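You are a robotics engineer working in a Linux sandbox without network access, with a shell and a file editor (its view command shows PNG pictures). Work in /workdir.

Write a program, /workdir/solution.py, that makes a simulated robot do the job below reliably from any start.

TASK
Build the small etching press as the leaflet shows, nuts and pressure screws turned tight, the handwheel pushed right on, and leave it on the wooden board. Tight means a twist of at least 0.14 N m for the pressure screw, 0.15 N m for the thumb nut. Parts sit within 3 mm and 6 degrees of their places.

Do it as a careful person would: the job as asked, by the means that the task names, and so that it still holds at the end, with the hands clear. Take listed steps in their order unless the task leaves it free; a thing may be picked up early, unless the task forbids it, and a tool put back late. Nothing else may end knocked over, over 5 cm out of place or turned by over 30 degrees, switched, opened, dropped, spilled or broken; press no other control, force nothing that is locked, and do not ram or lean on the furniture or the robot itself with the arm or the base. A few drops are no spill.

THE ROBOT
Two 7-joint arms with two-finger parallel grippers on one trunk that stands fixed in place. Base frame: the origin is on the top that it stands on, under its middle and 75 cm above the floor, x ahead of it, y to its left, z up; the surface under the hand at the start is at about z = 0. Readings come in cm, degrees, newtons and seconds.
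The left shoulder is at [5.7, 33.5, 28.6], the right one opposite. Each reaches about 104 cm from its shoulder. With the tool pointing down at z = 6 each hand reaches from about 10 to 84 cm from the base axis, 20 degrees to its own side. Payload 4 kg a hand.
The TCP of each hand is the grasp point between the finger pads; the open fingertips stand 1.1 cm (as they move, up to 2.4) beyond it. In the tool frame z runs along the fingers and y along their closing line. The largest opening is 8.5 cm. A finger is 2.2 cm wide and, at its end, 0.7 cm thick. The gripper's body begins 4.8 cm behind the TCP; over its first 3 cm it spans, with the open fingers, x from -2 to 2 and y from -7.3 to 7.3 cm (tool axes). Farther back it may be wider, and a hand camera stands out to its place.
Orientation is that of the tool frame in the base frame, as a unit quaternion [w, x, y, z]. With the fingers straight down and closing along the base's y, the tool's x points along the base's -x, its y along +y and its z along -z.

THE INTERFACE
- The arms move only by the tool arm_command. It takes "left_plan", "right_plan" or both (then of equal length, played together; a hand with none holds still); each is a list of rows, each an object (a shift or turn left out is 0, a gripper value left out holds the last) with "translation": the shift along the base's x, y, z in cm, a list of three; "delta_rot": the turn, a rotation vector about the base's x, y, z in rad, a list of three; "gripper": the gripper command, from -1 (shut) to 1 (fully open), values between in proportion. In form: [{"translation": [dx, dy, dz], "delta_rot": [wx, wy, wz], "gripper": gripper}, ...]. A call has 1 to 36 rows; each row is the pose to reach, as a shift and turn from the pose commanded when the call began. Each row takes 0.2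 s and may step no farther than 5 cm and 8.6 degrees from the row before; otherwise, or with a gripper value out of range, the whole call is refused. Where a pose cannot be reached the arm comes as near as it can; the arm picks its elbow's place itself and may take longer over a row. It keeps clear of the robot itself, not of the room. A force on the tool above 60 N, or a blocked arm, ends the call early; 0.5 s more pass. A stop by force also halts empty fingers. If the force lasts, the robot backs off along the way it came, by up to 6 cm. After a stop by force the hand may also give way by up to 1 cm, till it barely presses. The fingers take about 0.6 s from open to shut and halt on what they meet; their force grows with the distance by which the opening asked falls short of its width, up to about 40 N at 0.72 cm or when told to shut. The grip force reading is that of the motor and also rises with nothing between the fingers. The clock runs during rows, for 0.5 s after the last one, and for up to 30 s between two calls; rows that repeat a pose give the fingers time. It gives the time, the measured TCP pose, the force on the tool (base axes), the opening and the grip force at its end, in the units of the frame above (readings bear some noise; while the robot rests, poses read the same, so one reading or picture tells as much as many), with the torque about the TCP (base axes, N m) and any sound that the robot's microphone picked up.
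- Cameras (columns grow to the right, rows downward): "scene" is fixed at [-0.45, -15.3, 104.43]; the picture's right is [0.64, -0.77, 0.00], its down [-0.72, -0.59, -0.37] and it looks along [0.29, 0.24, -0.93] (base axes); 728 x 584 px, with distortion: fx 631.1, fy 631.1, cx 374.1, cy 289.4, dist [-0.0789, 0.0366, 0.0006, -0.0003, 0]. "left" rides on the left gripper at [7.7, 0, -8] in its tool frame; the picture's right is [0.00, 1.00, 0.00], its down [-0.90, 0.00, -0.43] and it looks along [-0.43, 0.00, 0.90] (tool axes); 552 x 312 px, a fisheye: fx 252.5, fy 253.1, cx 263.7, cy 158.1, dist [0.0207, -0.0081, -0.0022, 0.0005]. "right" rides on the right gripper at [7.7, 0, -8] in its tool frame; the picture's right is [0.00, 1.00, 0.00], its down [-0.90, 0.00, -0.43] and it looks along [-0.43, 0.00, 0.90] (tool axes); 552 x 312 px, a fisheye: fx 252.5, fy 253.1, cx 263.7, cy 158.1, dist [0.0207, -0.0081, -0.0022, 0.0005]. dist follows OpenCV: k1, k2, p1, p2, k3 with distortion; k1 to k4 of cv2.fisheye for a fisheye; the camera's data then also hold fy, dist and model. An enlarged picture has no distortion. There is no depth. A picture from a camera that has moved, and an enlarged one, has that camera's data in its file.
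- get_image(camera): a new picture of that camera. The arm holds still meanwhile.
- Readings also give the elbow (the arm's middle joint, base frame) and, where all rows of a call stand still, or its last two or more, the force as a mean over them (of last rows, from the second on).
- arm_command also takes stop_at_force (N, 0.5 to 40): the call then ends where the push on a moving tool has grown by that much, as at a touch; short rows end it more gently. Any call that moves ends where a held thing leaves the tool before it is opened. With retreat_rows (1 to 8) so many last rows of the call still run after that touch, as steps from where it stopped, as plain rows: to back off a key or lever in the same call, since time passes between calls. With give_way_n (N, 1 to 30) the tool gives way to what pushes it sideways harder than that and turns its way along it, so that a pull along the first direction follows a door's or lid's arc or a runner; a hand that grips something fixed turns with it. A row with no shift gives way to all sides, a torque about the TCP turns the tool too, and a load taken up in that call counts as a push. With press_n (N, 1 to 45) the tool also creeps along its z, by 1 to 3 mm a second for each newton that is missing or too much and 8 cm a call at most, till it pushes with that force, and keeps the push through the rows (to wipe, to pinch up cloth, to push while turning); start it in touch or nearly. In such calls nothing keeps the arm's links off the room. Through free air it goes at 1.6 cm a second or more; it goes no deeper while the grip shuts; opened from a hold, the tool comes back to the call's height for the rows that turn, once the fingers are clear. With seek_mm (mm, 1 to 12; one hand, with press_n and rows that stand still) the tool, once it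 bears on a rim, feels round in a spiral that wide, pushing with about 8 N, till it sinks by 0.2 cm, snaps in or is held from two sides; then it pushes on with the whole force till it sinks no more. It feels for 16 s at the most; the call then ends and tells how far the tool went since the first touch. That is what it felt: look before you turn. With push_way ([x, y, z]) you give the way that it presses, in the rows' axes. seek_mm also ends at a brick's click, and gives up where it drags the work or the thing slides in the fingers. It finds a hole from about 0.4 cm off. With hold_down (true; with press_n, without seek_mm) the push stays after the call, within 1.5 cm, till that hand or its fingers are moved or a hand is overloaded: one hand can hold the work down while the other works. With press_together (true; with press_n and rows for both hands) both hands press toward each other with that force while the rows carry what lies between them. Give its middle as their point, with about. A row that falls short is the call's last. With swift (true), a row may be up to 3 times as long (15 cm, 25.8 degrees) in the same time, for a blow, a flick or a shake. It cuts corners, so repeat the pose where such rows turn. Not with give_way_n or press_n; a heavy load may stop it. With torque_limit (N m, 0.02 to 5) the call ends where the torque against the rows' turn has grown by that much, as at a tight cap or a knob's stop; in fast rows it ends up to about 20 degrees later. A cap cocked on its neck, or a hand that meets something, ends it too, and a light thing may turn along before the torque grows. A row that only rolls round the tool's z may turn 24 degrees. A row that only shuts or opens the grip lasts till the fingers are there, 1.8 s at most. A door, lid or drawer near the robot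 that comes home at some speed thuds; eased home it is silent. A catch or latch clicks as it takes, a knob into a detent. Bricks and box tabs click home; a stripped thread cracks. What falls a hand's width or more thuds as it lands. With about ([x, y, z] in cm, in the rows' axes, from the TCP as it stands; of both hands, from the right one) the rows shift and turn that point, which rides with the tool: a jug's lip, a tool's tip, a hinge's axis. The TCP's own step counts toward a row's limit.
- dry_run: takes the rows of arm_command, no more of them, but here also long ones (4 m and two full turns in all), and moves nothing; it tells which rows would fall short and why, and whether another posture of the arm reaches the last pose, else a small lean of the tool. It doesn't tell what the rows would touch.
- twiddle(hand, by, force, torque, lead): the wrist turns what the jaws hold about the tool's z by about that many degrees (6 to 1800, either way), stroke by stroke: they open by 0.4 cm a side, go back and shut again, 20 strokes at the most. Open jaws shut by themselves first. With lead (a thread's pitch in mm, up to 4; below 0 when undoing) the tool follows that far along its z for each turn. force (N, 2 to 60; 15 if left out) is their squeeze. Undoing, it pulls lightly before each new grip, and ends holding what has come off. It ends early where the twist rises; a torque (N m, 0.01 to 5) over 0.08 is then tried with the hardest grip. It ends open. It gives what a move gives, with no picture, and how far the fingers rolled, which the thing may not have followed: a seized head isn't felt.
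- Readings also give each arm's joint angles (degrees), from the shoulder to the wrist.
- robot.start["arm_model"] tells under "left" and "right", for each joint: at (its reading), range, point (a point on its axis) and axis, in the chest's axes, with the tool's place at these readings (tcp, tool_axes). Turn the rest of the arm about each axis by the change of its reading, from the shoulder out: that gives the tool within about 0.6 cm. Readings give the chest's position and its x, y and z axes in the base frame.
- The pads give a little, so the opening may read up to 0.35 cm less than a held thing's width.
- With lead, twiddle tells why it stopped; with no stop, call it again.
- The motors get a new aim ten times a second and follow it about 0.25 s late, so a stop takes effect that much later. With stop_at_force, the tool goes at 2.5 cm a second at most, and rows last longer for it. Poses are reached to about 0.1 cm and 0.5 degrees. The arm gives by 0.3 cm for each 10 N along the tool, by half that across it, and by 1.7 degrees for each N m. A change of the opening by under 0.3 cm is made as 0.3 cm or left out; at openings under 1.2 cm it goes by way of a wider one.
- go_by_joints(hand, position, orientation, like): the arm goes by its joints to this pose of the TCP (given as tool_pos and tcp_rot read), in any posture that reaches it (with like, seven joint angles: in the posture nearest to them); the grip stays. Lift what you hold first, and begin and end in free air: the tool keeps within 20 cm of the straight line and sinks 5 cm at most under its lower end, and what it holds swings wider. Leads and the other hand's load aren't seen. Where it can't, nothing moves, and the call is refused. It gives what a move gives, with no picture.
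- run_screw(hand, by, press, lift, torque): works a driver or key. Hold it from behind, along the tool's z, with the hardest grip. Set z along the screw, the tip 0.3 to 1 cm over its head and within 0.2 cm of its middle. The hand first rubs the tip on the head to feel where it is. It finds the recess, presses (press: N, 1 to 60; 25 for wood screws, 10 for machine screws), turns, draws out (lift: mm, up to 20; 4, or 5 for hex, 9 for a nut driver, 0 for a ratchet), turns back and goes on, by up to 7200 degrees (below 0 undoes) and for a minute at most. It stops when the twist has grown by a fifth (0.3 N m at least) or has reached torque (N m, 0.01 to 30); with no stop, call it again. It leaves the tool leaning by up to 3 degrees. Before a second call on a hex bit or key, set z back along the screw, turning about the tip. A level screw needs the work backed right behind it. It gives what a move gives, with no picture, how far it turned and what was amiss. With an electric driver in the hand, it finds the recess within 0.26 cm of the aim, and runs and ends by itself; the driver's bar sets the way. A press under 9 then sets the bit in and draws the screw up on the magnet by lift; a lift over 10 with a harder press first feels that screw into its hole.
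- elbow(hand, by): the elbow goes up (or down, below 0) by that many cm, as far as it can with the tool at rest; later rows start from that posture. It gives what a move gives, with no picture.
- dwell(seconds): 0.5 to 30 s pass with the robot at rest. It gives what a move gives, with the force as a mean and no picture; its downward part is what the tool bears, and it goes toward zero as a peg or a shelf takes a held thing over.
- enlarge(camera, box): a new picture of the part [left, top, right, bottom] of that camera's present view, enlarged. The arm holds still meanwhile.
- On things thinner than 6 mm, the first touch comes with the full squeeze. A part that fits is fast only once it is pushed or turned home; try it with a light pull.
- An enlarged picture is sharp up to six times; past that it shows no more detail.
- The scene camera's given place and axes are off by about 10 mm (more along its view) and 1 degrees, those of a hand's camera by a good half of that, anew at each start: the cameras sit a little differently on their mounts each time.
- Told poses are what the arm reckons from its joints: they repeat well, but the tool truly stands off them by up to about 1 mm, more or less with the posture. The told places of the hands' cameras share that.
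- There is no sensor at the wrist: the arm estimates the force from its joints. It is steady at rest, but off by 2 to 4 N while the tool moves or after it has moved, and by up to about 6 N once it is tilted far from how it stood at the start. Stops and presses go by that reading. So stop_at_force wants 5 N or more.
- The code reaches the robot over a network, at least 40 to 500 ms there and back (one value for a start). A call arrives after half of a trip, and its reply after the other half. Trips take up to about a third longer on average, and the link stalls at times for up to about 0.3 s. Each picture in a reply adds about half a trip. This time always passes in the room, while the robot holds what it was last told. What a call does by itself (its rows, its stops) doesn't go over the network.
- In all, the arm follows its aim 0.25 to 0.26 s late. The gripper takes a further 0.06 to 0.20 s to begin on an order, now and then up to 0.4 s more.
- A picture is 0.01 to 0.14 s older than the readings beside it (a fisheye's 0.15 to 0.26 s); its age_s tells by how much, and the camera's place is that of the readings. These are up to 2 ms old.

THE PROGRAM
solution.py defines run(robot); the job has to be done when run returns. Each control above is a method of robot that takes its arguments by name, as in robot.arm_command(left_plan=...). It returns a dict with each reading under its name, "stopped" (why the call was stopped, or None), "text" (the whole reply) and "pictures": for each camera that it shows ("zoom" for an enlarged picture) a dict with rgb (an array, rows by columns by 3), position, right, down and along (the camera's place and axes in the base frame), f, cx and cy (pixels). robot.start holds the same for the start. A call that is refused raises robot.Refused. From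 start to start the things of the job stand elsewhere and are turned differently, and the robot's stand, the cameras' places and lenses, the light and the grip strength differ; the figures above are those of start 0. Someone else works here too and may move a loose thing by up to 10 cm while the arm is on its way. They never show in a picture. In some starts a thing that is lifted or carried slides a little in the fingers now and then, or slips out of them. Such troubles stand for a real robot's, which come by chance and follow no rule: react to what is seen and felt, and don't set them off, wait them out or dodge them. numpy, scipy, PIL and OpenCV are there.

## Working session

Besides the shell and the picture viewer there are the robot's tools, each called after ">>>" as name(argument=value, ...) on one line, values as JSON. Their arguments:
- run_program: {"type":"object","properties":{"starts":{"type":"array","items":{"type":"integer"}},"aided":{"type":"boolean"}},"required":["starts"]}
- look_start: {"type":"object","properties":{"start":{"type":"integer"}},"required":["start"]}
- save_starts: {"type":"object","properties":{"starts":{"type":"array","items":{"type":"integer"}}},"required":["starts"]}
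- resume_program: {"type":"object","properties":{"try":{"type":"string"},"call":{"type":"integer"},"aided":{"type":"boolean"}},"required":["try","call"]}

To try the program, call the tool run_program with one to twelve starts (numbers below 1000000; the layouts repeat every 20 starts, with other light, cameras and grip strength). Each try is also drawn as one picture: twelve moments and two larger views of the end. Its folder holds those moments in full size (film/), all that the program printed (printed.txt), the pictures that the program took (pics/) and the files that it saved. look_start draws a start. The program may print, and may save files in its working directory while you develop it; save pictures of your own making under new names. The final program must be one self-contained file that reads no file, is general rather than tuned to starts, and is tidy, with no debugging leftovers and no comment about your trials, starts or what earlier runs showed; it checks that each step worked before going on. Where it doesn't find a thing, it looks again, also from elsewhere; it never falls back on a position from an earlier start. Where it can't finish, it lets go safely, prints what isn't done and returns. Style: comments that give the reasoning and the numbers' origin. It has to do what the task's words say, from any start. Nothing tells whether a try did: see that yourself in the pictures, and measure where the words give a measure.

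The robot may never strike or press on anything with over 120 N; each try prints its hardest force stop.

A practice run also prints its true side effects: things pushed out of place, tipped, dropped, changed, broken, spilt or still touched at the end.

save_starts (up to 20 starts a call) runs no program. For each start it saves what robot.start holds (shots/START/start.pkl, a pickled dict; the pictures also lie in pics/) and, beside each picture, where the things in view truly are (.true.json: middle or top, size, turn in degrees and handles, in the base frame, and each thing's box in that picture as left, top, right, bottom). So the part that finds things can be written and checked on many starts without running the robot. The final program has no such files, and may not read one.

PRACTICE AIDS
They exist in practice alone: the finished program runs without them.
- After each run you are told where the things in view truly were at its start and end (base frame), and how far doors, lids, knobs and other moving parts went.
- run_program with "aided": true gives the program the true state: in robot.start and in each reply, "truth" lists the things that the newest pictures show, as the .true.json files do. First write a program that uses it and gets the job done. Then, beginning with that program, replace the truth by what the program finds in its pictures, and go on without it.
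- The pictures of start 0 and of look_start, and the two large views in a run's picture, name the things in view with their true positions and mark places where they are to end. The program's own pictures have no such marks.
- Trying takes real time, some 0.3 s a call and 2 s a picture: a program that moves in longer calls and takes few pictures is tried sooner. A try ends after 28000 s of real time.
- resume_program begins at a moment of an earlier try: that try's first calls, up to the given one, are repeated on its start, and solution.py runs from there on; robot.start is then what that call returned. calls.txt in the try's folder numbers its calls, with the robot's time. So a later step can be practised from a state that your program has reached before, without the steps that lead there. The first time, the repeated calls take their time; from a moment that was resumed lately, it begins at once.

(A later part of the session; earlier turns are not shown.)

```bash
cd /workdir && sed -n 1,420p src/g_job.py
```

```text
# ----------------------------------------------------------------------------------------------
# The job
# ----------------------------------------------------------------------------------------------

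TWIST = 0.3  # N m: twice what is asked for, since the arm only reckons a twist from its joints
LEAST_TWIST = 0.16  # N m, just over what is asked for: a weak grip slips on a nut at about 0.2
SLACK = 1.2  # cm: how much wider than a part the fingers come down round it


class Step:
    """A part's place, in the frame's axes. Going along way, the part meets a rim entry cm before
    its place and is let go of short cm before it, or up to early cm sooner if the hand has no room.
    Later it is set right if it is over play cm off. On a detour it may go on to settle otherwise."""

    def __init__(self, name, seat, entry, short=0.0, early=0.0, play=0.2, grips=None, pitch=0.0,
                 way=(0, 0, -1), settled=None):
        self.kind, self.seat, self.entry, self.short, self.early = KINDS[name], seat, entry, short, early
        self.grips, self.play, self.pitch = grips or self.kind.grips, play, pitch
        self.way, self.sideways = np.array(way, float), not way[2]
        self.part, self.tight = Part(self.kind, seat if settled is None else settled), not pitch
        self.spread = [.15, .15, .15, *((4, 4, 4) if self.sideways else (1, 1, 5 if pitch else 1))]

    def before(self, distance):
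        return shift(*-distance * self.way) @ self.seat

    def lacking(self, pose):
        """How far a pose in the frame still lies before the place."""
        return (self.seat - pose)[:3, 3] @ self.way


def leaflet():
    """The steps in the leaflet's order. Heights follow from the stack: slot floor 1.4, block 0.7
    under the journal, lower roller 2.6 + 1.4, bed 0.6, upper roller 1.8, cheeks 7.8, bridge 0.8.
    The threads are M6 and M8; they take hold about six turns before they are home."""
    sides = (5.5, -5.5)
    return ([Step('bearing block', shift(x, 0, 2.2), 6.4, early=3.5) for x in sides]
            + [Step('lower roller', shift(z=2.6), 5.7)]
            + [Step('guide roller', shift(0, y, 3.2), 1.7) for y in (-6.2, 6.2)]
            + [Step('bed', shift(z=4.0), 5.7, play=0.14), Step('upper roller', shift(z=6.4), 1.9, play=0.3)]
            + [Step('bearing block', shift(x, 0, 6.8) @ UPSIDE_DOWN, 1.8, 1.3, grips=[TOP_GRIP]) for x in sides]
            + [Step('bridge', shift(x, 0, 8.2), 1.9) for x in sides]
            + [Step('thumb nut', shift(x, y, 8.64), 1.06, 0.6, pitch=1.0) for x in sides for y in (2.7, -2.7)]
            + [Step('pressure screw', shift(x, 0, 7.7), 0.9, 0.75, pitch=1.25) for x in sides]
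            + [Step('handwheel', shift(-7.7, 0, 6.4), 2.4, 1.2, way=(1, 0, 0))])


class Plan:
    """Which arm takes which part with which grip to a step's place, and how early it lets go.
    take and put are the tool's poses at both ends; put_turn picks among the equal places."""

    def __init__(self, step, arm, grip, part, take, put, put_turn, short, cost):
        self.step, self.arm, self.grip, self.part = step, arm, grip, part
        self.take, self.put, self.put_turn, self.short, self.cost = take, put, put_turn, short, cost


class Job(Bench):
    def __init__(self, robot):
        super().__init__(robot)
        self.carried = None  # the plan of the part in the hand
        self.failed = []  # tool poses that were not got to; others are tried before them

    def prepare(self):
        self.wake()
        self.find_frame(self.arms[0])
        for arm in self.arms:
            if self.busy is not None:
                self.park(self.busy)
            self.busy = arm
            if not (self.calibrate(arm) or self.calibrate(arm)):
                raise GiveUp(f'the {arm.side} camera could not be set true')
        self.find_board(self.busy)
        self.survey(*KINDS.values())
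        self.holders = [(part.kind, part.pose @ inv(part.kind.stowed[0])) for part in self.loose if part.kind.holder]

    # Choosing what to do

    def failures(self, tool):
        return sum(norm(tool - other) < 0.4 for other in self.failed)

    def takes(self, arm, grip, part):
        """The tool's poses in which it can take the part, each after its strain."""
        tools = [part.pose @ each @ grip.pose for each in part.kind.turns]
        strains = [self.strain(arm, tool, (grip.width, min(WIDEST, grip.width + SLACK)), self.obstacles(part), 0.05)
                   for tool in tools]
        return [(strain, tool) for strain, tool in zip(strains, tools)
                if strain is not None and self.failures(tool) < 2]

    def puts(self, arm, grip, step, part):
        """The tool's poses in which it can let go at the step's place, with what leads to them."""
        found = []
        for put_turn in step.kind.turns:
            def tool(distance):
                return self.frame @ step.before(distance) @ put_turn @ grip.pose

            if self.strain(arm, tool(step.entry + 1.2), (grip.width,), [], 0) is None:
                continue
            for short in step.short + np.arange(0, step.early + 0.1, 0.5):
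                # A hand that leans in the frame gets more room, since it is judged less well.
                strain = self.strain(arm, tool(short), (grip.width, min(WIDEST, grip.width + 0.8)),
                                     self.obstacles(part), 0.25 if step.early and grip.lean else 0.02)
                if strain is not None:
                    found.append((strain, tool(short), put_turn, short))
                    break
        return found

    def plan(self, step, parts):
        """The easiest way to bring one of these parts to the step's place, or None."""
        plans = []
        for arm, grip in itertools.product(self.arms, step.grips):
            puts = self.puts(arm, grip, step, parts[0]) if parts else []
            for part in parts if puts else []:
                takes = self.takes(arm, grip, part)
                for (strain, take), (more, put, put_turn, short) in itertools.product(takes, puts):
                    # Turning costs time, and swings a long part about.
                    cost = (strain + more + 0.7 * (arm is not self.busy)
                            + norm(turn_of(put @ inv(take))) / 1000 * (2 + step.kind.shape.radius)
                            + 2 * self.failures(take) + 2 * self.failures(put))
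                    plans.append(Plan(step, arm, grip, part, take, put, put_turn, short, cost))
        return min(plans, key=lambda plan: plan.cost, default=None)

    def places(self, part, in_holder):
        """Where the part can be laid down: in an empty holder, or on the freest spots of the board."""
        kind = part.kind
        if in_holder:
            return [pose @ each for other, pose in self.holders for each in (UPRIGHT, HALF_ROUND)
                    if other is kind and not self.taken(kind.shape, pose @ kind.stowed[0])]
        spots = apply(self.board, box(range(-11, 12), range(-35, 36), (0.5,)))
        gaps = np.min([shape.distance(apply(inv(pose), spots)) for shape, pose in self.obstacles(part)], axis=0)
        chosen = []
        for k in np.argsort(-gaps):
            if gaps[k] > kind.shape.radius + 0.5 and all(norm(spots[k] - spot) > 7 for spot in chosen):
                chosen.append(spots[k])
        return [shift(*spot[:2], BOARD) @ turn(z=yaw) for spot in chosen[:5] for yaw in range(0, 360, 30)]

    def layings(self, part, rest, in_holder):
        """The grips with which the part can be taken and laid down in this rest, best first; each
        with the part's pose when it is let go of, and when it has settled."""
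        kind, found = part.kind, []
        for grip in kind.pinches:
            held = settled = min((rest @ each for each in kind.turns), key=lambda pose: lean_of(pose @ grip.pose))
            if lean_of(held @ grip.pose) > 30 and not in_holder:
                # It falls the last 15 degrees by itself: a nut, the least steady, rights itself from 27.
                axis = np.cross((held @ grip.pose)[:3, 2], (0, 0, -1))
                held = grounded(kind.shape, turn(*15 * axis / (norm(axis) + 1e-9)) @ held)
            leans = [min(lean_of(part.pose @ each @ grip.pose) for each in kind.turns), lean_of(held @ grip.pose)]
            lowest = apply(held @ grip.pose, hand_shape(round(grip.width, 1)).corners)[:, 2].min()
            if max(leans) < MOST_LEAN and lowest > 0.1:
                # The place to lay it down can be chosen, so the greater lean had better be there.
                found.append((leans[0] + leans[1] / 2 + 25 * abs(grip.aside) - 60 * grip.past, grip, held, settled))
        found.sort(key=lambda laying: laying[0])
        return (laying[1:] for laying in found if any(self.takes(arm, laying[1], part) for arm in self.arms))

    def detour(self, step, part, only_tipping=False):
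        """A plan to lay a part down again that lies the wrong way up or in a tight place, or None.
        Held with the hand leaning one way and let go with it leaning the other, it tips over by
        a quarter turn; so one that lies upside down takes two detours."""
        kind = part.kind

        def askew(pose):
            return round(kind.askew(pose, step.seat) / 90)

        def leads_on(plan):
            before, part.pose = part.pose, self.frame @ plan.step.part.pose
            onward = self.plan(step, [part]) or self.detour(step, part, only_tipping=True)
            part.pose = before
            return onward is not None

        for rest in sorted(kind.stowed * bool(kind.holder) + kind.rests, key=askew):
            if askew(rest) + only_tipping > askew(part.pose):
                break
            in_holder = bool(kind.holder) and rest is kind.stowed[0]
            entry = kind.holder.corners[:, 2].max() if in_holder else 0.5
            places = [inv(self.frame) @ place for place in self.places(part, in_holder)]
            for grip, held, settled in itertools.islice(self.layings(part, rest, in_holder), 12 if in_holder else 4):
                plans = [self.plan(Step(kind.name, place @ held, entry, grips=[grip], settled=place @ settled), [part])
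                         for place in places]
                for plan in sorted(filter(None, plans), key=lambda plan: plan.cost)[:4]:
                    if leads_on(plan):
                        return plan
        return None

    def choose(self, step):
        """The next plan toward the step: straight to its place if a part lies fit for that."""
        parts = sorted((part for part in self.loose if part.kind is step.kind),
                       key=lambda part: part.kind.askew(part.pose, step.seat))
        return self.plan(step, parts) or next(filter(None, (self.detour(step, part) for part in parts)), None)

    # Taking a part up

    def fetch(self, plan):
        """Looks closely at the plan's part and takes it up. Whether it is in the hand."""
        arm, part, grip = plan.arm, plan.part, plan.grip
        self.travel(arm, self.raised(arm, plan.take, 7), WIDEST)
        picture = arm.look(padded(part.shape, part.pose, 1.5))
        pose, _ = self.identify(part.kind, picture, part.pose[:3, 3], 1.5, part)
        if pose is None:
            log('gone', picture)
            self.phantoms.append(part.pose[:3, 3])
            self.survey(part.kind)
            return False
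        log('take', picture, part.shape, pose)
        part.pose = pose
        take = min((pose @ each @ grip.pose for each in part.kind.turns),
                   key=lambda tool: norm(turn_of(tool @ inv(plan.take))))
        # A part that lies otherwise than was thought needs a new plan.
        if norm(turn_of(take @ inv(plan.take))) > 15 or norm((take - plan.take)[:3, 3]) > 0.8:
            return False
        if not self.take(arm, take, grip, SLACK):
            return False
        self.loose.remove(part)
        self.carried, plan.take = plan, take
        arm.move(shift(z=3) @ arm.pose, step=1)
        return True

    def take(self, arm, tool, grip, slack):
        """Down round the part, with the fingers that much wider, and shut. Whether they have it."""
        opening = min(WIDEST, grip.width + slack)
        if not arm.move(shift(z=4) @ tool, opening) and arm.settle(shift(z=2.5) @ tool, 0.08):
            arm.move(tool, step=1, stop_at_force=10)
        if arm.pose[2, 3] > tool[2, 3] + 0.3:
            self.failed.append(tool)
        elif abs(arm.grip(0) - grip.width) < 0.25:
            st(arm, 'shut')
            arm.holding = grip.width
            return True
        st(arm, 'missed')
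        arm.grip(opening)
        arm.move(shift(z=4) @ arm.pose, step=1)
        return False

    def let_go(self, arm, width):
        """The fingers first stay close for a moment, so that a roller comes to rest between them."""
        for slack in (0.35, 0.8):
            arm.grip(min(WIDEST, width + slack))
        arm.move(shift(z=max(5, 14 - arm.pose[2, 3])) @ arm.pose, step=1.5)

    def put_back(self):
        """Sets the part in the hand down where it came from."""
        plan, self.carried = self.carried, None
        self.failed.append(plan.put)
        self.travel(plan.arm, shift(z=4) @ plan.take)
        plan.arm.move(plan.take, step=0.5, stop_at_force=8)
        self.let_go(plan.arm, plan.grip.width + 0.4)
        self.loose.append(plan.part)

    # Putting it in

    def in_hand(self, arm, shape, held):
        """The part's pose in the tool, or None. Between flat pads it can only slide along x and z
        and tip about y; the wheel may also roll."""
        picture = arm.look(padded(shape, arm.pose @ held, 1.0))
        pivot = arm.pose @ shift(z=tip_depth(arm.opening) - 0.5)

        def fitted(x, z, tip, reach):
            slid = nudged(pivot, [x, 0, z, 0, tip, 0]) @ inv(pivot) @ arm.pose @ held
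            return best_of(fit(shape, picture, slid @ turn(x=roll), [.2, .05, .2, 5 if shape is WHEEL else .5, 2, .5],
                               reach, self.things(), pivot) for roll in ((0, -8, 8) if shape is WHEEL else (0,)))

        # With a short reach the fit can't stray to the edges of things in the background.
        pose, match = best_of(fitted(x, 0, 0, reach) for x, reach in ((0, .3), (0, .1), (-.1, .1), (.1, .1)))
        if match < 0.85:
            slides = itertools.product((0, -.4, .4), (0, .4, .8), (0, -8, 8))
            slid, better = best_of(fitted(*slide, .3) for slide in slides)
            pose, match = (slid, better) if better > match + 0.05 else (pose, match)
        log('held', picture, shape, pose, match, 'slid', inv(pivot) @ pose @ inv(arm.pose @ held) @ pivot)
        return inv(arm.pose) @ pose if match > 0.5 else None

    def aim(self, arm, step, screens):
        """The step's place as the camera sees it from here. The part in the hand is seen from the
        same spot, so what is wrong with the camera's place drops out."""
        if not self.track_frame(arm, screens):
            # From higher up more of the board shows.
            self.swing(arm, self.raised(arm, arm.pose, 12))
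            if not self.track_frame(arm):
                raise Mishap('the frame is not to be seen')
            return self.frame
        if step.kind.shape is not SCREW:
            return self.frame
        # A screw goes into the bridge's hole, and the bridge has 0.06 cm of play on its studs.
        bridge = min((part for part in self.built if part.shape is BRIDGE),
                     key=lambda part: norm(part.pose - step.seat))
        picture = arm.look(padded(BRIDGE, self.frame @ bridge.pose, 0.3))
        pose, match = fit(BRIDGE, picture, self.frame @ bridge.pose, [.05, .05, .01, .1, .1, .5], 0.15,
                          self.things(bridge)[1:] + screens)
        log('bridge', picture, BRIDGE, pose, match, inv(self.frame) @ pose)
        return pose @ inv(bridge.pose) if match > 0.6 else self.frame

    @contextlib.contextmanager
    def backed(self, arm):
        """The hub may take more force than the 22 N at which the press slides on the board. So the
        other hand's shut fingers stand against the far end of the shaft, 6.8 cm from the middle,
        leaning clear of the screw's knob. Gives the force with which the wheel may be pushed."""
        helper = self.other(arm)
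        stop = self.frame @ Grip(0, (6.8 + 1.03, 0, 5.9), 180, -20).pose
        away = self.frame[:3, 0]
        if self.strain(helper, shift(*away) @ stop, (0,), self.obstacles(), 0.3) is None:
            yield 20
            return
        self.reach(helper, shift(*away + (0, 0, 9)) @ stop, 0)
        helper.move(shift(*away) @ stop, step=1.5, stop_at_force=12)
        helper.move(shift(*-0.25 * away) @ stop, step=0.15, stop_at_force=6)
        st(helper, f'backed {(helper.pose - stop)[:3, 3]}')
        try:
            yield 38
        finally:
            st(helper, 'after')
            helper.move(shift(*away) @ stop, step=0.5)
            self.park(helper)

    def insert(self, plan, in_frame):
        """Brings the part in till it is to be let go of. Whether it went in."""
        step, arm, held, frame = plan.step, plan.arm, inv(plan.grip.pose), self.frame

        def tool(distance):
            return frame @ step.before(distance) @ plan.put_turn @ inv(held)

        def lacking():
            return step.lacking(inv(frame) @ arm.pose @ held)

        def push(force):
            # The arm gives by about 0.4 till a thread or the hub's fit is felt.
            snug = bool(step.pitch or step.sideways)
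            end, pace = plan.short - 0.4 * snug, dict(step=0.15 if snug else 0.3, stop_at_force=force)
            arm.move(tool(end), **pace)
            st(arm, f'in {lacking():.2f}')
            # In by half its way, or by 0.35 cm, a part is past the rim that it could have met.
            # The wheel is wiggled in any case: that works it on to the shaft by another 0.2 cm.
            if step.sideways or lacking() > step.entry - min(0.35, (step.entry - plan.short) / 2):
                arm.play([{}] * 3, press_n=8, seek_mm=2, push_way=list(way))
                arm.move(shift(*way * (lacking() - end)) @ arm.pose, **pace)
                st(arm, f'sought {lacking():.2f}')

        # Level with its shaft, the wheel would be hidden by the pressure screw's knob.
        hover = shift(z=5 if step.sideways else 0.3)
        self.travel(arm, hover @ tool(step.entry + 1.2))
        for _ in range(4):
            held, before = self.in_hand(arm, step.kind.shape, held), frame
            if held is None or norm(turn_of(held @ plan.grip.pose)) > 20:
                return False
            if in_frame:
                frame = self.aim(arm, step, [(step.kind.shape, arm.pose @ held)])
            if norm((frame - before)[:3, 3]) > 1:
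                self.travel(arm, hover @ tool(step.entry + 1.2))
                continue
            way = frame[:3, :3] @ step.way
            for distance in (0.9, 0.5):
                arm.move(tool(step.entry + distance))
            if not arm.settle(tool(step.entry + 0.2), 0.025, way):
                return False
            log('off', (arm.pose - tool(step.entry + 0.2))[:3, 3], turn_of(arm.pose @ inv(tool(0))))
            with self.backed(arm) if step.sideways else contextlib.nullcontext(8) as force:
                push(force)
            if lacking() < plan.short + (0.18 if step.pitch else 0.5 if step.sideways else 0.35):
                return True
            # A part that sticks fast would take the press along, so it is left to be pushed home.
            if arm.move(tool(step.entry + 1.2), step=0.4, stop_at_force=14) and lacking() < step.entry - 0.2:
                return True
            arm.move(hover @ tool(step.entry + 1.2))
        return False

    def press_down(self, arm, step):
        """An upper block drops the last bit by itself, and may hang on its journal; a bridge may jam
        on its studs. The shut fingers press it home, a little outward to miss the roller's barrel."""
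        top = apply(self.frame, step.seat[:3, 3] * (1.05, 1, 1))
        top[2] += step.kind.shape.bounds[:, 2].max() + tip_depth(0)
        tool = min((tool_pose(*top, yaw_of(self.frame) + yaw) for yaw in (90, -90)),
                   key=lambda tool: (arm.solve(tool) is None, norm(turn_of(tool @ inv(arm.pose)))))
        if norm(turn_of(tool @ inv(arm.pose))) > 30:
            self.travel(arm, shift(z=5) @ tool, 0)
        arm.move(shift(z=2.5) @ tool, 0)
        arm.move(shift(z=-0.5) @ tool, step=0.4, stop_at_force=10)
        st(arm, f'pressed {arm.pose[2, 3] - top[2]:.2f}')
        arm.move(shift(z=5) @ tool, step=1.5)

    def tighten(self, arm, step, lacking):
        """Turns a nut or screw down, two turns at a time, till it stands at its place and the full
        twist turns it no further. Where the fingers slip sooner, it has to bear the least twist.
        Whether it got there."""
        facings = []
        for _ in range(14):
            # The flats repeat every 30 degrees, so it takes an odd number of 15 to see it follow.
            by = 15 + 30 * round(np.clip(lacking / step.pitch * 3600 - 60, 60, 690) / 30)
            rolled, tight = arm.twiddle(by, step.pitch, TWIST)
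            lacking = max(0, lacking - rolled / 3600 * step.pitch)
            pose, match = self.measure(arm, step, (lacking, lacking + 0.25))
            if match < 0.6:
                return False
            lacking = max(0, step.lacking(pose))
            facings.append(yaw_of(pose))
            stood = len(facings) > 1 and abs(wrap(facings[-1] - facings[-2], 30)) < 5
            st(arm, f'turned {by} {rolled} {tight} {lacking:.2f} {wrap(facings[-1], 30):.1f}')
            if stood and lacking < 0.12 and (
                    tight or abs(wrap(rolled, 30)) > 10 and arm.twiddle(45, step.pitch, LEAST_TWIST)[1]):
                return True
            # The strokes leave the hand a little askew.
            middle = apply(self.frame, (*pose[:2, 3], step.seat[2, 3] + lacking + step.grips[0].pose[2, 3]))
            arm.settle(tool_pose(*middle, yaw_of(arm.pose @ inv(DOWN))), 0.06)
        return False

    def find_flats(self, step):
        """Turns the wheel's place to suit the roller's hexagon: the hub has 3 degrees of play."""
        roller = next(part for part in self.built if part.shape is UPPER_ROLLER)
        arm, cameras, finds = self.busy, [], []
        while len(finds) < (2 if best_of(finds)[1] > 0.8 else 6):
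            self.view(arm, HEX_END, self.frame @ roller.pose, roller, cameras)
            self.track_frame(arm)
            axle = self.frame @ roller.pose
            cameras.append(arm.pose @ arm.mount)
            picture = arm.look(padded(HEX_END, axle, 1))
            pose, match = best_of(fit(HEX_END, picture, axle @ turn(x=angle), [.1, .1, .05, 10, .1, .1], reach,
                                      self.things(roller), axle @ shift(-8))
                                  for angle in range(-30, 30, 6) for reach in (0.15, 0.06))
            log('hex', picture, HEX_END, pose, match, inv(self.frame) @ pose, 'eye', apply(inv(self.frame), picture.pose[:3, 3]))
            # A flat seen at a slant of under 12 degrees mirrors the board and hardly shows, so the
            # fit may be 8 degrees off and still match. Such a view counts for less.
            _, y, z = apply(inv(pose), picture.pose[:3, 3])
            slant = abs(wrap(math.degrees(math.atan2(z, y)), 60))
            log('slant', slant)
            finds.append((wrap(turn_of(inv(self.frame) @ pose)[0], 60), match - 0.25 * (slant < 12)))
        phase, match = best_of(finds)
```

```bash
cd /workdir && sed -n 420,640p src/g_job.py; cat src/z_run.py
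```

```text
        phase, match = best_of(finds)
        if match < 0.5:
            raise GiveUp("the roller's hexagon is not to be seen")
        step.seat = step.part.pose = shift(*step.seat[:3, 3]) @ turn(x=phase)

    def push_on(self, arm, step, pose):
        """The hand would meet the pressure screw's knob before the wheel is home, and the pads slide
        on it from about 15 N. So the edges of the fingers, 6.4 cm apart, push its rim the rest of
        the way, up to a hard stop. A push above the shaft would wedge the hub: the fingertips stand
        just under it, and the hand leans back as it goes, since the push tips it by up to 2 degrees."""
        def tool(distance, yaw, roll, lean=0):
            grip = Grip(6.4, (-.6 - 1.1, 0, -.3), yaw, lean if yaw else -lean, roll)
            return self.frame @ shift(*step.before(distance)[:3, 3]) @ grip.pose

        clear = step.lacking(pose) + 0.6 + 4 * math.radians(step.kind.askew(pose, step.seat))
        options = []
        for stance in itertools.product((180, 0), (0, -20, 20)):
            strains = [self.strain(arm, each, (6.4,), self.obstacles(step.part), 0.1)
                       for each in (tool(clear, *stance), tool(0, *stance, 3))]
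            if None not in strains:
                options.append((sum(strains) + norm(turn_of(tool(0, *stance) @ inv(arm.pose))) / 100, stance))
        if not options:
            raise GiveUp('the handwheel is out of reach')
        stance = min(options)[1]
        self.travel(arm, shift(z=8) @ tool(clear, *stance), 6.4)
        arm.move(tool(clear, *stance), step=1, stop_at_force=10)
        with self.backed(arm) as force:
            # The arm gives by 1 cm for about 19 N this way, so it has to aim 2 cm past the place.
            arm.move(tool(-2.0, *stance, 5), step=0.15, stop_at_force=force)
            st(arm, f'pushed {(arm.pose - tool(0, *stance))[:3, 3]}')
            arm.move(tool(clear, *stance), step=1)
        arm.move(shift(z=8) @ arm.pose, step=2)

    # Checking it

    def measure(self, arm, step, distances):
        """The pose in the frame of the step's part, looked for at these distances before its
        place, and the share of its edges that match."""
        shape, seat = step.kind.shape, self.frame @ step.seat
        places = [self.frame @ step.before(distance) for distance in distances]
        picture = arm.look(np.vstack([padded(shape, place, 1.2) for place in places]))

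        def fitted(guesses):
            return best_of(fit(shape, picture, guess, step.spread, 0.3, self.things(step.part),
                               shift(*guess[:3, 3]) @ turn(z=yaw_of(self.frame))) for guess in guesses)

        # Nuts and screws may stand turned any way; their 12 flats repeat every 30 degrees.
        pose, match = fitted(place @ turn(z=angle) for place in places
                             for angle in ((0, 10, 20) if step.pitch else (0,)))
        others = []
        if shape in (BED, GUIDE_ROLLER, UPPER_ROLLER):
            # These have room to roll or slide.
            found = scan(picture, shape, [shift(*-seat[:2, 3]) @ seat], seat[:3, 3], 3 if shape is BED else 1, 0.08)
            others = [guess for _, guess in found]
        elif shape is WHEEL:
            # On the shaft's tip it may sag and swivel about the mouth of its hub.
            mouth = self.frame @ shift(*step.before(0.9)[:3, 3])
            others = [mouth @ turn(y=sag, z=swivel) @ inv(mouth) @ self.frame @ step.before(1.8)
                      for sag in (-6, -12, -18) for swivel in (0, -7, 7, -14, 14)]
        aside, better = fitted(others)
        pose, match = (aside, better) if better > match + 0.03 else (pose, match)
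        log('measure', picture, shape, pose, match, inv(self.frame) @ pose @ inv(step.seat) @ shift(*step.seat[:3, 3]))
        return inv(self.frame) @ pose, match

    def locate(self, step, here):
        """The part's pose in the frame, or None. Where little of it shows, two views have to agree."""
        arm, cameras, doubtful = self.busy, [], []
        for attempt in range(4):
            if attempt or not here:
                self.view(arm, step.kind.shape, self.frame @ step.seat, step.part, cameras)
            elif arm.opening < WIDEST - 0.3:
                arm.grip(WIDEST)
            cameras.append(arm.pose @ arm.mount)
            if self.track_frame(arm, [(step.kind.shape, self.frame @ step.seat)]):
                pose, match = self.measure(arm, step, np.arange(0, step.entry + 0.2, 0.4))
                if match > 0.65 or match > 0.5 and any(norm((pose - other)[:3, 3]) < 0.15 for other in doubtful):
                    return pose
                doubtful += [pose] * (match > 0.5)
        return None

    def reach_for(self, step, pose):
        """Grips a part that sits in the frame. Gives the grip and its pose on the part, or None."""
        options = []
        for arm, each, grip in itertools.product(self.arms, step.kind.turns, step.grips):
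            strain = self.strain(arm, self.frame @ pose @ each @ grip.pose,
                                 (grip.width, min(WIDEST, grip.width + 0.8)), self.obstacles(step.part), 0.05)
            if strain is not None:
                options.append((strain + (arm is not self.busy), arm, each @ grip.pose, grip))
        if not options:
            return None
        _, arm, hold, grip = min(options, key=lambda option: option[0])
        tool = self.frame @ pose @ hold
        self.travel(arm, shift(z=max(5, 14 - tool[2, 3])) @ tool, min(WIDEST, grip.width + 0.8))
        return (grip, hold) if self.take(arm, tool, grip, 0.8) else None

    def set_right(self, step, pose):
        """Brings a part that is in the frame, but not quite at its place, the rest of the way."""
        if step.kind.shape is WHEEL:
            self.push_on(self.busy, step, pose)
        elif step.grips[0] is TOP_GRIP or step.kind.shape is BRIDGE:
            self.press_down(self.busy, step)
        else:
            # What is seen of a small tilt is mostly error, so the hand comes square to the frame.
            square = turn(z=yaw_of(pose)) if step.pitch else shift(*-step.seat[:3, 3]) @ step.seat
            gripped = self.reach_for(step, shift(*pose[:3, 3]) @ square)
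            if gripped and step.pitch:
                step.tight = self.tighten(self.busy, step, max(0, step.lacking(pose)))
            elif gripped:
                self.busy.move(self.frame @ step.seat @ gripped[1], step=0.3, stop_at_force=12)
            if gripped:
                self.let_go(self.busy, gripped[0].width)

    def check(self, step, here=True):
        """Sees that the part sits at its place, and sets it right if it is a little off. Whether
        it is in the frame at all."""
        for attempt in range(5):
            pose = self.locate(step, here and not step.sideways)
            if pose is None:
                return False
            # One view gives a height to about 0.1 cm and a tilt to about 1 degree.
            aside = norm(np.cross((pose - step.seat)[:3, 3], step.way))
            errors = aside - step.play, step.lacking(pose) - 0.17, (step.kind.askew(pose, step.seat) - 3.5) / 20
            # The more often a part has been set right, the likelier the rest is the view's error.
            if step.tight and max(errors) < 0.05 * attempt:
                return True
            self.set_right(step, pose)
            here = True
        raise GiveUp(f'a {step.kind.name} does not go home')

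    def attempt(self, step):
        """Moves one part, into the frame or on a detour. Whether the step is done."""
        if step.sideways:
            self.find_flats(step)
        plan = self.choose(step)
        if plan is None:
            # A part that is nowhere else may be in the frame after all.
            if self.missing(step.kind) and self.check(step, here=False):
                return True
            self.failed = []
            self.survey(step.kind)
            return False
        log('plan', step.kind.name, plan.cost, plan.arm.side, plan.take @ inv(DOWN), plan.short, *(['DETOUR', self.frame @ plan.step.seat] * (plan.step is not step)))
        if not self.fetch(plan):
            return False
        if not self.insert(plan, plan.step is step):
            self.put_back()
            return False
        self.carried = None
        if plan.step.pitch:
            step.tight = self.tighten(plan.arm, step, step.short)
        self.let_go(plan.arm, plan.grip.width)
        if plan.step is not step:
            self.loose.append(Part(step.kind, self.frame @ plan.step.part.pose))
            return False
        if plan.grip is TOP_GRIP:
            self.press_down(plan.arm, step)
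        if self.check(step):
            return True
        self.survey(step.kind)
        return False

    def recover(self, step):
        """After a mishap: sets down what is still held, and looks where the parts are.
        Whether the step's part has fallen into its place."""
        arm = self.busy
        if self.carried and arm.grip(0) > 0.3:
            self.put_back()
        self.carried = None
        if norm((arm.pose - self.frame)[:2, 3]) < 12 and self.check(step, here=False):
            return True
        self.survey(step.kind)
        return False

    def do(self, step):
        troubled = False
        for _ in range(16):
            try:
                if self.recover(step) if troubled else self.attempt(step):
                    self.built.append(step.part)
                    return
                troubled = False
            except (Mishap, self.robot.Refused) as mishap:
                st(self.busy, f'MISHAP {mishap}')
                print(f'{step.kind.name}: {mishap}; looking again')
                troubled = True
        raise GiveUp(f'a {step.kind.name} could not be put in')

    def build(self, steps):
        self.prepare()
        bed = next(step for step in steps if step.kind.shape is BED)
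        for step in steps:
            st(self.busy, f'STEP {save_state(self, len(self.built))}')
            # The bed rolls at a touch until the first screw clamps it.
            if step.kind.shape is SCREW and self.built[-1].shape is NUT and not self.check(bed, here=False):
                raise GiveUp('the bed has left its place')
            self.do(step)
        if not self.check(bed, here=False) or self.level(self.frame[:3, 3]) != BOARD:
            raise GiveUp('the bed or the frame has left its place')

    def withdraw(self):
        """Sets down what is still held and takes the hands clear, as far as each of these goes."""
        if self.carried:
            with contextlib.suppress(Mishap, self.robot.Refused):
                self.put_back()
        for arm in self.arms:
            with contextlib.suppress(Mishap, self.robot.Refused):
                if arm.pose[2, 3] < TRAVEL and arm.opening < WIDEST - 0.8:
                    self.let_go(arm, arm.opening)
                self.park(arm)


def run(robot):
    job, steps = Job(robot), leaflet()
    try:
        job.build(steps)
        print('The press is built.')
    except (GiveUp, Mishap, robot.Refused) as reason:
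        left = ', '.join(step.kind.name for step in steps[len(job.built):])
        print(f'Not done: {reason}. Still to put in: {left or "nothing"}.')
    job.withdraw()
```

```bash
cd /workdir && cat src/a_base.py src/b_shape.py src/c_kit.py src/e_kinds.py
```

```text
"""Builds the small etching press on its board, in the order of the leaflet.

The hands' cameras do all the seeing. Each is first set true on the press frame; after that a part
is found and measured by laying the edges of its shape on a picture. Every step goes the same way:
plan a grip that suits both ends, take the part, measure it in the fingers together with the frame,
bring it in by feel, turn or push it home, and look whether it sits. A part that has slipped or
been moved is looked for again, and laid down afresh if it can't be gripped as it lies.
"""

import contextlib
import functools
import itertools
import math

import cv2
import numpy as np
from scipy.optimize import least_squares
from scipy.spatial import ConvexHull
from scipy.spatial.transform import Rotation


# ----------------------------------------------------------------------------------------------
# Poses: 4 x 4 matrices, lengths in cm, angles in degrees
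# ----------------------------------------------------------------------------------------------

def shift(x=0.0, y=0.0, z=0.0):
    pose = np.eye(4)
    pose[:3, 3] = x, y, z
    return pose


def turn(x=0.0, y=0.0, z=0.0):
    """The pose that turns by this rotation vector."""
    pose = np.eye(4)
    pose[:3, :3] = cv2.Rodrigues(np.radians([float(x), float(y), float(z)]))[0]
    return pose


def pose_from(position, axes):
    """The pose with these x, y and z axes; they are told rounded, so they are squared up."""
    pose = shift(*position)
    pose[:3, :3] = Rotation.from_matrix(np.transpose(axes)).as_matrix()
    return pose


def inv(pose):
    back = np.eye(4)
    back[:3, :3] = pose[:3, :3].T
    back[:3, 3] = -pose[:3, :3].T @ pose[:3, 3]
    return back


def apply(pose, points):
    return np.asarray(points, float) @ pose[:3, :3].T + pose[:3, 3]


def nudged(pose, by):
    """The pose shifted by by[:3] and turned by by[3:], both in its own axes."""
    return pose @ shift(*by[:3]) @ turn(*by[3:6])


def turn_of(pose):
    return np.degrees(Rotation.from_matrix(pose[:3, :3]).as_rotvec())


def yaw_of(pose):
    return math.degrees(math.atan2(pose[1, 0], pose[0, 0]))


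def tilt_of(pose):
    """By how many degrees the pose tips the vertical."""
    return math.degrees(math.acos(np.clip(pose[2, 2], -1, 1)))


def wrap(angle, period=360.0):
    return (angle + period / 2) % period - period / 2


def norm(vector):
    return float(np.linalg.norm(vector))


# ----------------------------------------------------------------------------------------------
# Shapes: unions of convex solids, with the edges that a camera can see on them
# ----------------------------------------------------------------------------------------------

def box(xs, ys, zs):
    return np.array(list(itertools.product(xs, ys, zs)), float)


def rounded(xs, ys, zs, radius):
    """A box with its edges rounded off, in facets of 30 degrees."""
    corners = box(xs, ys, zs)
    arc = [(math.cos(a), math.sin(a), 0) for a in np.radians([0, 30, 60])]
    ways = np.vstack([np.roll(arc, k, axis=1) for k in range(3)])
    outward = np.sign(corners - corners.mean(axis=0))
    return (corners[:, None] + outward[:, None] * radius * (ways - 1)).reshape(-1, 3)


def slab(xs, outline):
    """A convex outline of (y, z) corners, drawn out along x."""
    return np.array([(x, y, z) for x in xs for y, z in outline], float)


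def lathe(profile, axis=2, at=(0, 0, 0), sides=32):
    """A convex body of revolution from (place along the axis, radius) pairs."""
    angles = np.arange(sides) * 2 * np.pi / sides
    points = np.array([(r * np.cos(a), r * np.sin(a), h) for h, r in profile for a in angles])
    return np.roll(points, axis + 1, axis=1) + at


def mirrored(solids, *axes):
    for axis in axes:
        solids = solids + [solid * np.where(np.arange(3) == axis, -1, 1) for solid in solids]
    return solids


class Bulk:
    """A union of convex solids, each given by its corners."""

    def __init__(self, solids):
        self.hulls = [ConvexHull(solid) for solid in solids]
        self.corners = np.vstack(solids)
        planes = [np.unique(hull.equations.round(5) + 0.0, axis=0) for hull in self.hulls]
        self.planes = np.vstack(planes)
        self.firsts = np.cumsum([0] + [len(p) for p in planes[:-1]])

    def distance(self, points):
        """How far the points lie outside (never too much; below 0 inside)."""
        heights = points @ self.planes[:, :3].T + self.planes[:, 3]
        return np.maximum.reduceat(heights, self.firsts, axis=1).min(axis=1)

    def hides(self, points, eye):
        """Which points lie behind the bulk as seen from the eye; its outer 0.012 don't count."""
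        here = (points @ self.planes[:, :3].T + self.planes[:, 3] + 0.012).astype(np.float32)
        there = (self.planes[:, :3] @ eye + self.planes[:, 3] + 0.012).astype(np.float32)
        cross = here / np.where(abs(here - there) < 1e-6, np.float32(1e-6), here - there)
        enter = np.maximum.reduceat(np.where(here > 0, np.where(there > 0, 2, cross), 0),
                                    self.firsts, axis=1)
        leave = np.minimum.reduceat(np.where(there > 0, cross, 1), self.firsts, axis=1)
        return (enter < leave).any(axis=1)


class Shape(Bulk):
    """A bulk with points along its edges. Loops are the rims of holes; blunt solids show no edge."""

    def __init__(self, colour, solids, loops=(), blunt=(), step=0.15):
        super().__init__([*solids, *blunt])
        self.colour = colour
        low, high = self.corners.min(axis=0), self.corners.max(axis=0)
        self.bounds = box(*zip(low, high))
        spots = np.random.default_rng(0).uniform(low, high, (2000, 3))
        self.inner = spots[self.distance(spots) < -0.03][:150]
        edges = [(a, b, np.zeros((2, 3))) for loop in loops for a, b in zip(loop, np.roll(loop, 1, 0))]
        for hull in self.hulls[:len(solids)]:
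            for face, others in enumerate(hull.neighbors):
                for k, other in enumerate(others):
                    normals = hull.equations[[face, other], :3]
                    if other > face and normals[0] @ normals[1] < 0.9999:
                        edges.append((*hull.points[np.delete(hull.simplices[face], k)], normals))
        dots = [(a + (b - a) * (k + 0.5) / count, (b - a) / norm(b - a), normals)
                for a, b, normals in edges for count in [max(1, round(norm(b - a) / step))]
                for k in range(count)]
        self.points, self.ways, self.faces = (np.array(column) for column in zip(*dots))
        # Facets that meet at under 35 degrees stand for a round face: only its outline shows.
        self.round = (self.faces[:, 0] * self.faces[:, 1]).sum(1) > math.cos(math.radians(35))
        self.real = self._on_crease()
        self.radius = np.linalg.norm(self.corners, axis=1).max()

    def _on_crease(self):
        """False on seams: there half or all of a small ring round the edge is inside the shape."""
        first = np.cross(self.ways, [0.31, 0.53, 0.79])
        first /= np.linalg.norm(first, axis=1, keepdims=True)
        second = np.cross(self.ways, first)
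        inside = sum(self.distance(self.points + 0.01 * (np.cos(a) * first + np.sin(a) * second))
                     < 1e-4 for a in np.arange(24) * np.pi / 12)
        is_loop = ~self.faces.any(axis=(1, 2))
        return is_loop | np.where(self.round, inside < 14, (abs(inside - 12) > 1) & (inside < 23))

    def seen_from(self, eye, most=None):
        """The numbers of the edge points that show, thinned out to about so many."""
        facing = np.einsum('nij,nj->ni', self.faces, eye - self.points)
        shown = np.flatnonzero(self.real & (~self.round | (facing[:, 0] * facing[:, 1] < 0)))
        if most and len(shown) > 2 * most:
            shown = shown[np.linspace(0, len(shown) - 1, 2 * most).astype(int)]
        return shown[~self.hides(self.points[shown], eye)]


# ----------------------------------------------------------------------------------------------
# The kit, measured in enlarged pictures. Each part has the axes that it has in the built press:
# x along the rollers, y along the bed, z up
# ----------------------------------------------------------------------------------------------

BOARD = 0.9  # the board's top over the table


def rim(radius, at, axis=2, sides=24):
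    return lathe([(0, radius)], axis, at, sides)


def frame_shape():
    """A base with two cheeks; each has a slot for the blocks, two notches and two studs."""
    cheek = [slab((5.0, 6.0), outline) for outline in (
        [(0, .8), (1.22, .8), (1.22, 1.4), (0, 1.4)],
        [(1.22, .8), (3.6, .8), (3.6, 7.8), (1.42, 7.8), (1.22, 7.5)],
        [(3.6, .8), (4.6, .8), (4.6, 4.6), (3.6, 5.8)],
        [(4.6, .8), (5.87, .8), (5.87, 4.1), (5.6, 4.6), (4.6, 4.6)],
        [(5.87, .8), (6.53, .8), (6.53, 2.9), (5.87, 2.9)],
        [(6.53, .8), (8.4, .8), (7.6, 4.6), (6.8, 4.6), (6.53, 4.1)])]
    stud = lathe([(7.8, .3), (9.55, .3), (9.7, .2)], at=(5.5, 2.7, 0), sides=16)
    return Shape('green', mirrored(cheek + [stud], 0, 1), blunt=[box((-6.6, 6.6), (-9, 9), (0, .8))])


def block_shape():
    """About its middle, with the seat for the journal upward; the flanges straddle the cheek."""
    web = [slab((-.825, .825), outline) for outline in (
        [(0, -.8), (.29, -.8), (.29, -.1), (0, -.1)],
        [(.29, -.8), (.513, -.8), (.513, .11), (.29, -.1)],
        [(.513, -.8), (1.08, -.8), (1.2, -.6), (1.2, .6), (1.08, .8), (.79, .8), (.513, .4)])]
    flange = slab((.525, .825), [(.95, -.8), (1.4, -.8), (1.6, -.6), (1.6, .6), (1.4, .8), (.95, .8)])
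    return Shape('brass', mirrored(mirrored(web, 1) + mirrored([flange], 0, 1)), step=0.06)


def roller_shape(radius, journal, reach, *more):
    barrel = lathe([(-4.6, radius - .09), (-4.51, radius), (4.51, radius), (4.6, radius - .09)], 0)
    return Shape('steel', [barrel, lathe([(-reach, journal), (reach, journal)], 0, sides=24), *more], step=0.1)


def wheel_shape():
    """A rim in 36 pieces with its outer edges rounded, six spokes and a hub with a hexagonal hole."""
    section = [(.6, 3.11), (.6, 3.87), (.583, 3.935), (.535, 3.983), (.47, 4.0)]
    piece = [(side * x, r * math.cos(a), r * math.sin(a)) for x, r in section for side in (-1, 1)
             for a in np.radians([0, 10])]
    spoke = lathe([(1.0, .335), (3.2, .335)], 1, sides=12)
    return Shape('red', [lathe([(-.9, 1.1), (.9, 1.1)], 0, sides=24)]
                 + [apply(turn(x=a), piece) for a in range(0, 360, 10)]
                 + [apply(turn(x=a), spoke) for a in range(0, 360, 60)],
                 loops=[rim(.515, (x, 0, 0), 0, 6) for x in (-.9, .9)], step=0.12)


PLANK = Shape('brown', [box((-14.45, 14.45), (-38.9, 38.9), (-BOARD, 0))], step=0.6)
FRAME = frame_shape()
BLOCK = block_shape()
LOWER_ROLLER = roller_shape(1.4, .5, 6.4)
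GUIDE_ROLLER = roller_shape(.8, .3, 6.0)
HEX_END = Shape('steel', [lathe([(-9.2, .326), (-8.8, .5), (-6.8, .5)], 0, sides=6)], step=0.04)
UPPER_ROLLER = roller_shape(1.8, .5, 6.8, HEX_END.corners)
BED = Shape('brown', [rounded((-4.88, 4.88), (-8.96, 8.96), (0, .6), .07)]
            + mirrored([rounded((-2.46, 2.46), (7.81, 8.96), (.4, 2.17), .11)], 1))
BRIDGE = Shape('green', [box((-.9, .9), (-3.7, 3.7), (-.4, .4))],
               loops=[rim(r, (0, y, z)) for r, y in ((.356, -2.7), (.437, 0), (.356, 2.7))
                      for z in (-.4, .4)], step=0.08)
NUT = Shape('brass', [lathe([(.4, 1.05), (1.3, 1.05)], sides=12), lathe([(0, .7), (.4, .7)], sides=24)],
            loops=[rim(.33, (0, 0, z)) for z in (0, 1.3)], step=0.06)
SCREW = Shape('black', [lathe([(0, .4), (3.53, .4)], sides=24), lathe([(3.53, 1.5), (4.52, 1.5)], sides=12)],
              blunt=[lathe([(4.52, 1.3), (4.7, .5)], sides=12)], step=0.08)
WHEEL = wheel_shape()


def holder_shape(*solids):
    """The wooden holders in which parts are laid out are only kept clear of, so they are rough."""
    return Shape('brown', mirrored([box(*spans) for spans in solids], 0, 1), step=0.3)


def cradle_shape(radius):
    return holder_shape([(3, 3.6), (0, radius + .45), (0, .65)],
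                        [(3, 3.6), (radius + .1, radius + .45), (0, .7 + radius)])


# ----------------------------------------------------------------------------------------------
# How each kind of part lies about and is gripped
# ----------------------------------------------------------------------------------------------

class Grip:
    """The tool's pose on a part: closing along the part's y turned by yaw, leaning about that line,
    with the fingertips so far past a point and aside of it. The pads meet the part a little above
    their tips."""

    def __init__(self, width, point, yaw=0.0, lean=0.0, roll=0.0, past=0.0, aside=0.0):
        self.width, self.lean, self.past, self.aside = width, lean, past, aside
        self.pose = (turn(x=roll) @ shift(*point) @ turn(z=yaw) @ turn(y=lean)
                     @ shift(aside, 0, tip_depth(width) - past) @ DOWN)


def pinches(width, point, yaw):
    """Grips from all round, for a part that has fallen over. At a lean of 45 degrees the corner
    of a fingertip stands 0.8 below its middle, so the tips can't always pass the point. A part that
    lies right against something is taken with one half of the pads."""
    return [Grip(width, point, yaw + flip, lean, past=past, aside=aside)
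            for past in (0.4, 0.2, 0.0, -0.15) for flip in (0, 180) for lean in range(0, 360, 5)
            for aside in ((0,) if lean % 90 else (0, -0.7, 0.7))]


def turns(axis, step, *others):
    rounds = [turn(**{axis: angle}) for angle in range(0, 360, step)]
    return rounds + [other @ pose for other in others for pose in rounds]


def grounded(shape, pose):
    """The pose moved up or down till the shape stands on the level 0."""
    return shift(z=-apply(pose, shape.corners)[:, 2].min()) @ pose


class Kind:
    """turns leave the part the same. It lies on a bare top in one of the attitudes; it is laid out
    in its holder, so high above the board, or else in one of the first two."""

    def __init__(self, name, shape, count, turns, grips, attitudes, pinches=(), holder=None, height=0.0):
        self.name, self.shape, self.count, self.turns = name, shape, count, turns
        self.grips, self.pinches, self.holder = grips, pinches or grips, holder
        self.rests = [grounded(shape, pose) for pose in attitudes]
        self.stowed = [shift(z=height)] if holder else self.rests[:2]

    def askew(self, pose, other):
        """By how many degrees one pose has to be tipped to stand like the other."""
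        return min(tilt_of(pose @ each @ inv(other)) for each in self.turns)

    def stances(self, rest, level, cell):
        """So many that the rim moves by about three cells from one to the next."""
        period = next(angle for angle in (30, 60, 180, 360) if any(
            np.allclose(turn(z=angle) @ rest, rest @ each, atol=1e-4) for each in self.turns))
        count = math.ceil(math.radians(period) * self.shape.radius / (3.2 * cell))
        return [shift(z=level) @ turn(z=k * period / count) @ rest for k in range(count)]


UPRIGHT, HALF_ROUND, UPSIDE_DOWN = np.eye(4), turn(z=180), turn(y=180)


def roller_kind(name, shape, count, radius, *flips):
    """The fingertips reach 0.6 or more below the axis."""
    grips = [Grip(2 * radius, (0, 0, -min(1.0, radius - 0.2)), yaw) for yaw in (0, 180)]
    others = [Grip(2 * radius, (x, 0, 0), yaw, lean, past=0.3)
              for x in (0, -2.5, 2.5) for yaw in (0, 180) for lean in (0, -20, 20)]
    return Kind(name, shape, count, turns('x', 10, *flips), grips, [UPRIGHT], others,
                cradle_shape(radius), radius + 0.7)


# Larger things come first: they are the surer finds and rule out false ones in their place.
KINDS = {kind.name: kind for kind in [
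    Kind('bed', BED, 1, turns('z', 180), [Grip(1.2, (0, 8.4, .6), yaw) for yaw in (0, 180)], [UPRIGHT],
         holder=holder_shape([(0, 4), (4.6, 5.4), (0, 1.15)]), height=1.2),
    roller_kind('upper roller', UPPER_ROLLER, 1, 1.8),
    roller_kind('lower roller', LOWER_ROLLER, 1, 1.4, HALF_ROUND),
    roller_kind('guide roller', GUIDE_ROLLER, 2, .8, HALF_ROUND),
    Kind('handwheel', WHEEL, 1, turns('x', 60, HALF_ROUND),
         [Grip(8.0, (-.4, 0, -.6), 180, roll=roll) for roll in range(-30, 30, 10)],
         [UPRIGHT, turn(x=30), turn(y=90)], pinches(8.0, (0, 0, 0), 0),
         holder_shape([(.7, 1.3), (0, 3), (0, 2.2)]), 4.0),
    Kind('bridge', BRIDGE, 2, turns('z', 180, UPSIDE_DOWN), [Grip(7.4, (0, 0, -.3))], [UPRIGHT, turn(y=90)],
         pinches(7.4, (0, 0, 0), 0) + pinches(1.8, (0, 0, 0), 90),
         holder_shape([(0, 1.3), (1.15, 1.65), (0, .65)], [(1, 1.3), (1.15, 1.65), (0, 1.1)]), 1.1),
    # Lying, a screw rests on its knob alone or on its knob and its tip.
    Kind('pressure screw', SCREW, 2, turns('z', 30), [Grip(2.9, (0, 0, 3.5), 15)],
         [turn(x=tilt) @ turn(z=15) for tilt in (73.5, 90)], pinches(2.9, (0, 0, 4.0), 15),
         holder_shape([(.5, 1), (0, .5), (0, 2)], [(0, .75), (.5, 1), (0, 2)]), 0.0),
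    Kind('bearing block', BLOCK, 4, turns('z', 180),
         [Grip(1.65, (0, 0, -.55 + .02 * abs(lean)), 90, lean) for lean in (0, -10, 10, -20, 20)],
         [UPRIGHT, UPSIDE_DOWN, turn(y=90), turn(x=90)], pinches(1.65, (0, 0, 0), 90) + pinches(3.2, (0, 0, 0), 0)),
    Kind('thumb nut', NUT, 4, turns('z', 30), [Grip(2.03, (0, 0, .35), 15)],
         [UPRIGHT, UPSIDE_DOWN, turn(x=90) @ turn(z=15)], pinches(2.03, (0, 0, .85), 15))]}

# An upper block is held by its top 0.65 only, since the roller's barrel stands right beside it.
TOP_GRIP = Grip(1.65, (0, 0, -.15), 90, 180)


class Part:
    def __init__(self, kind, pose):
        self.kind, self.shape, self.pose = kind, kind.shape, pose
```

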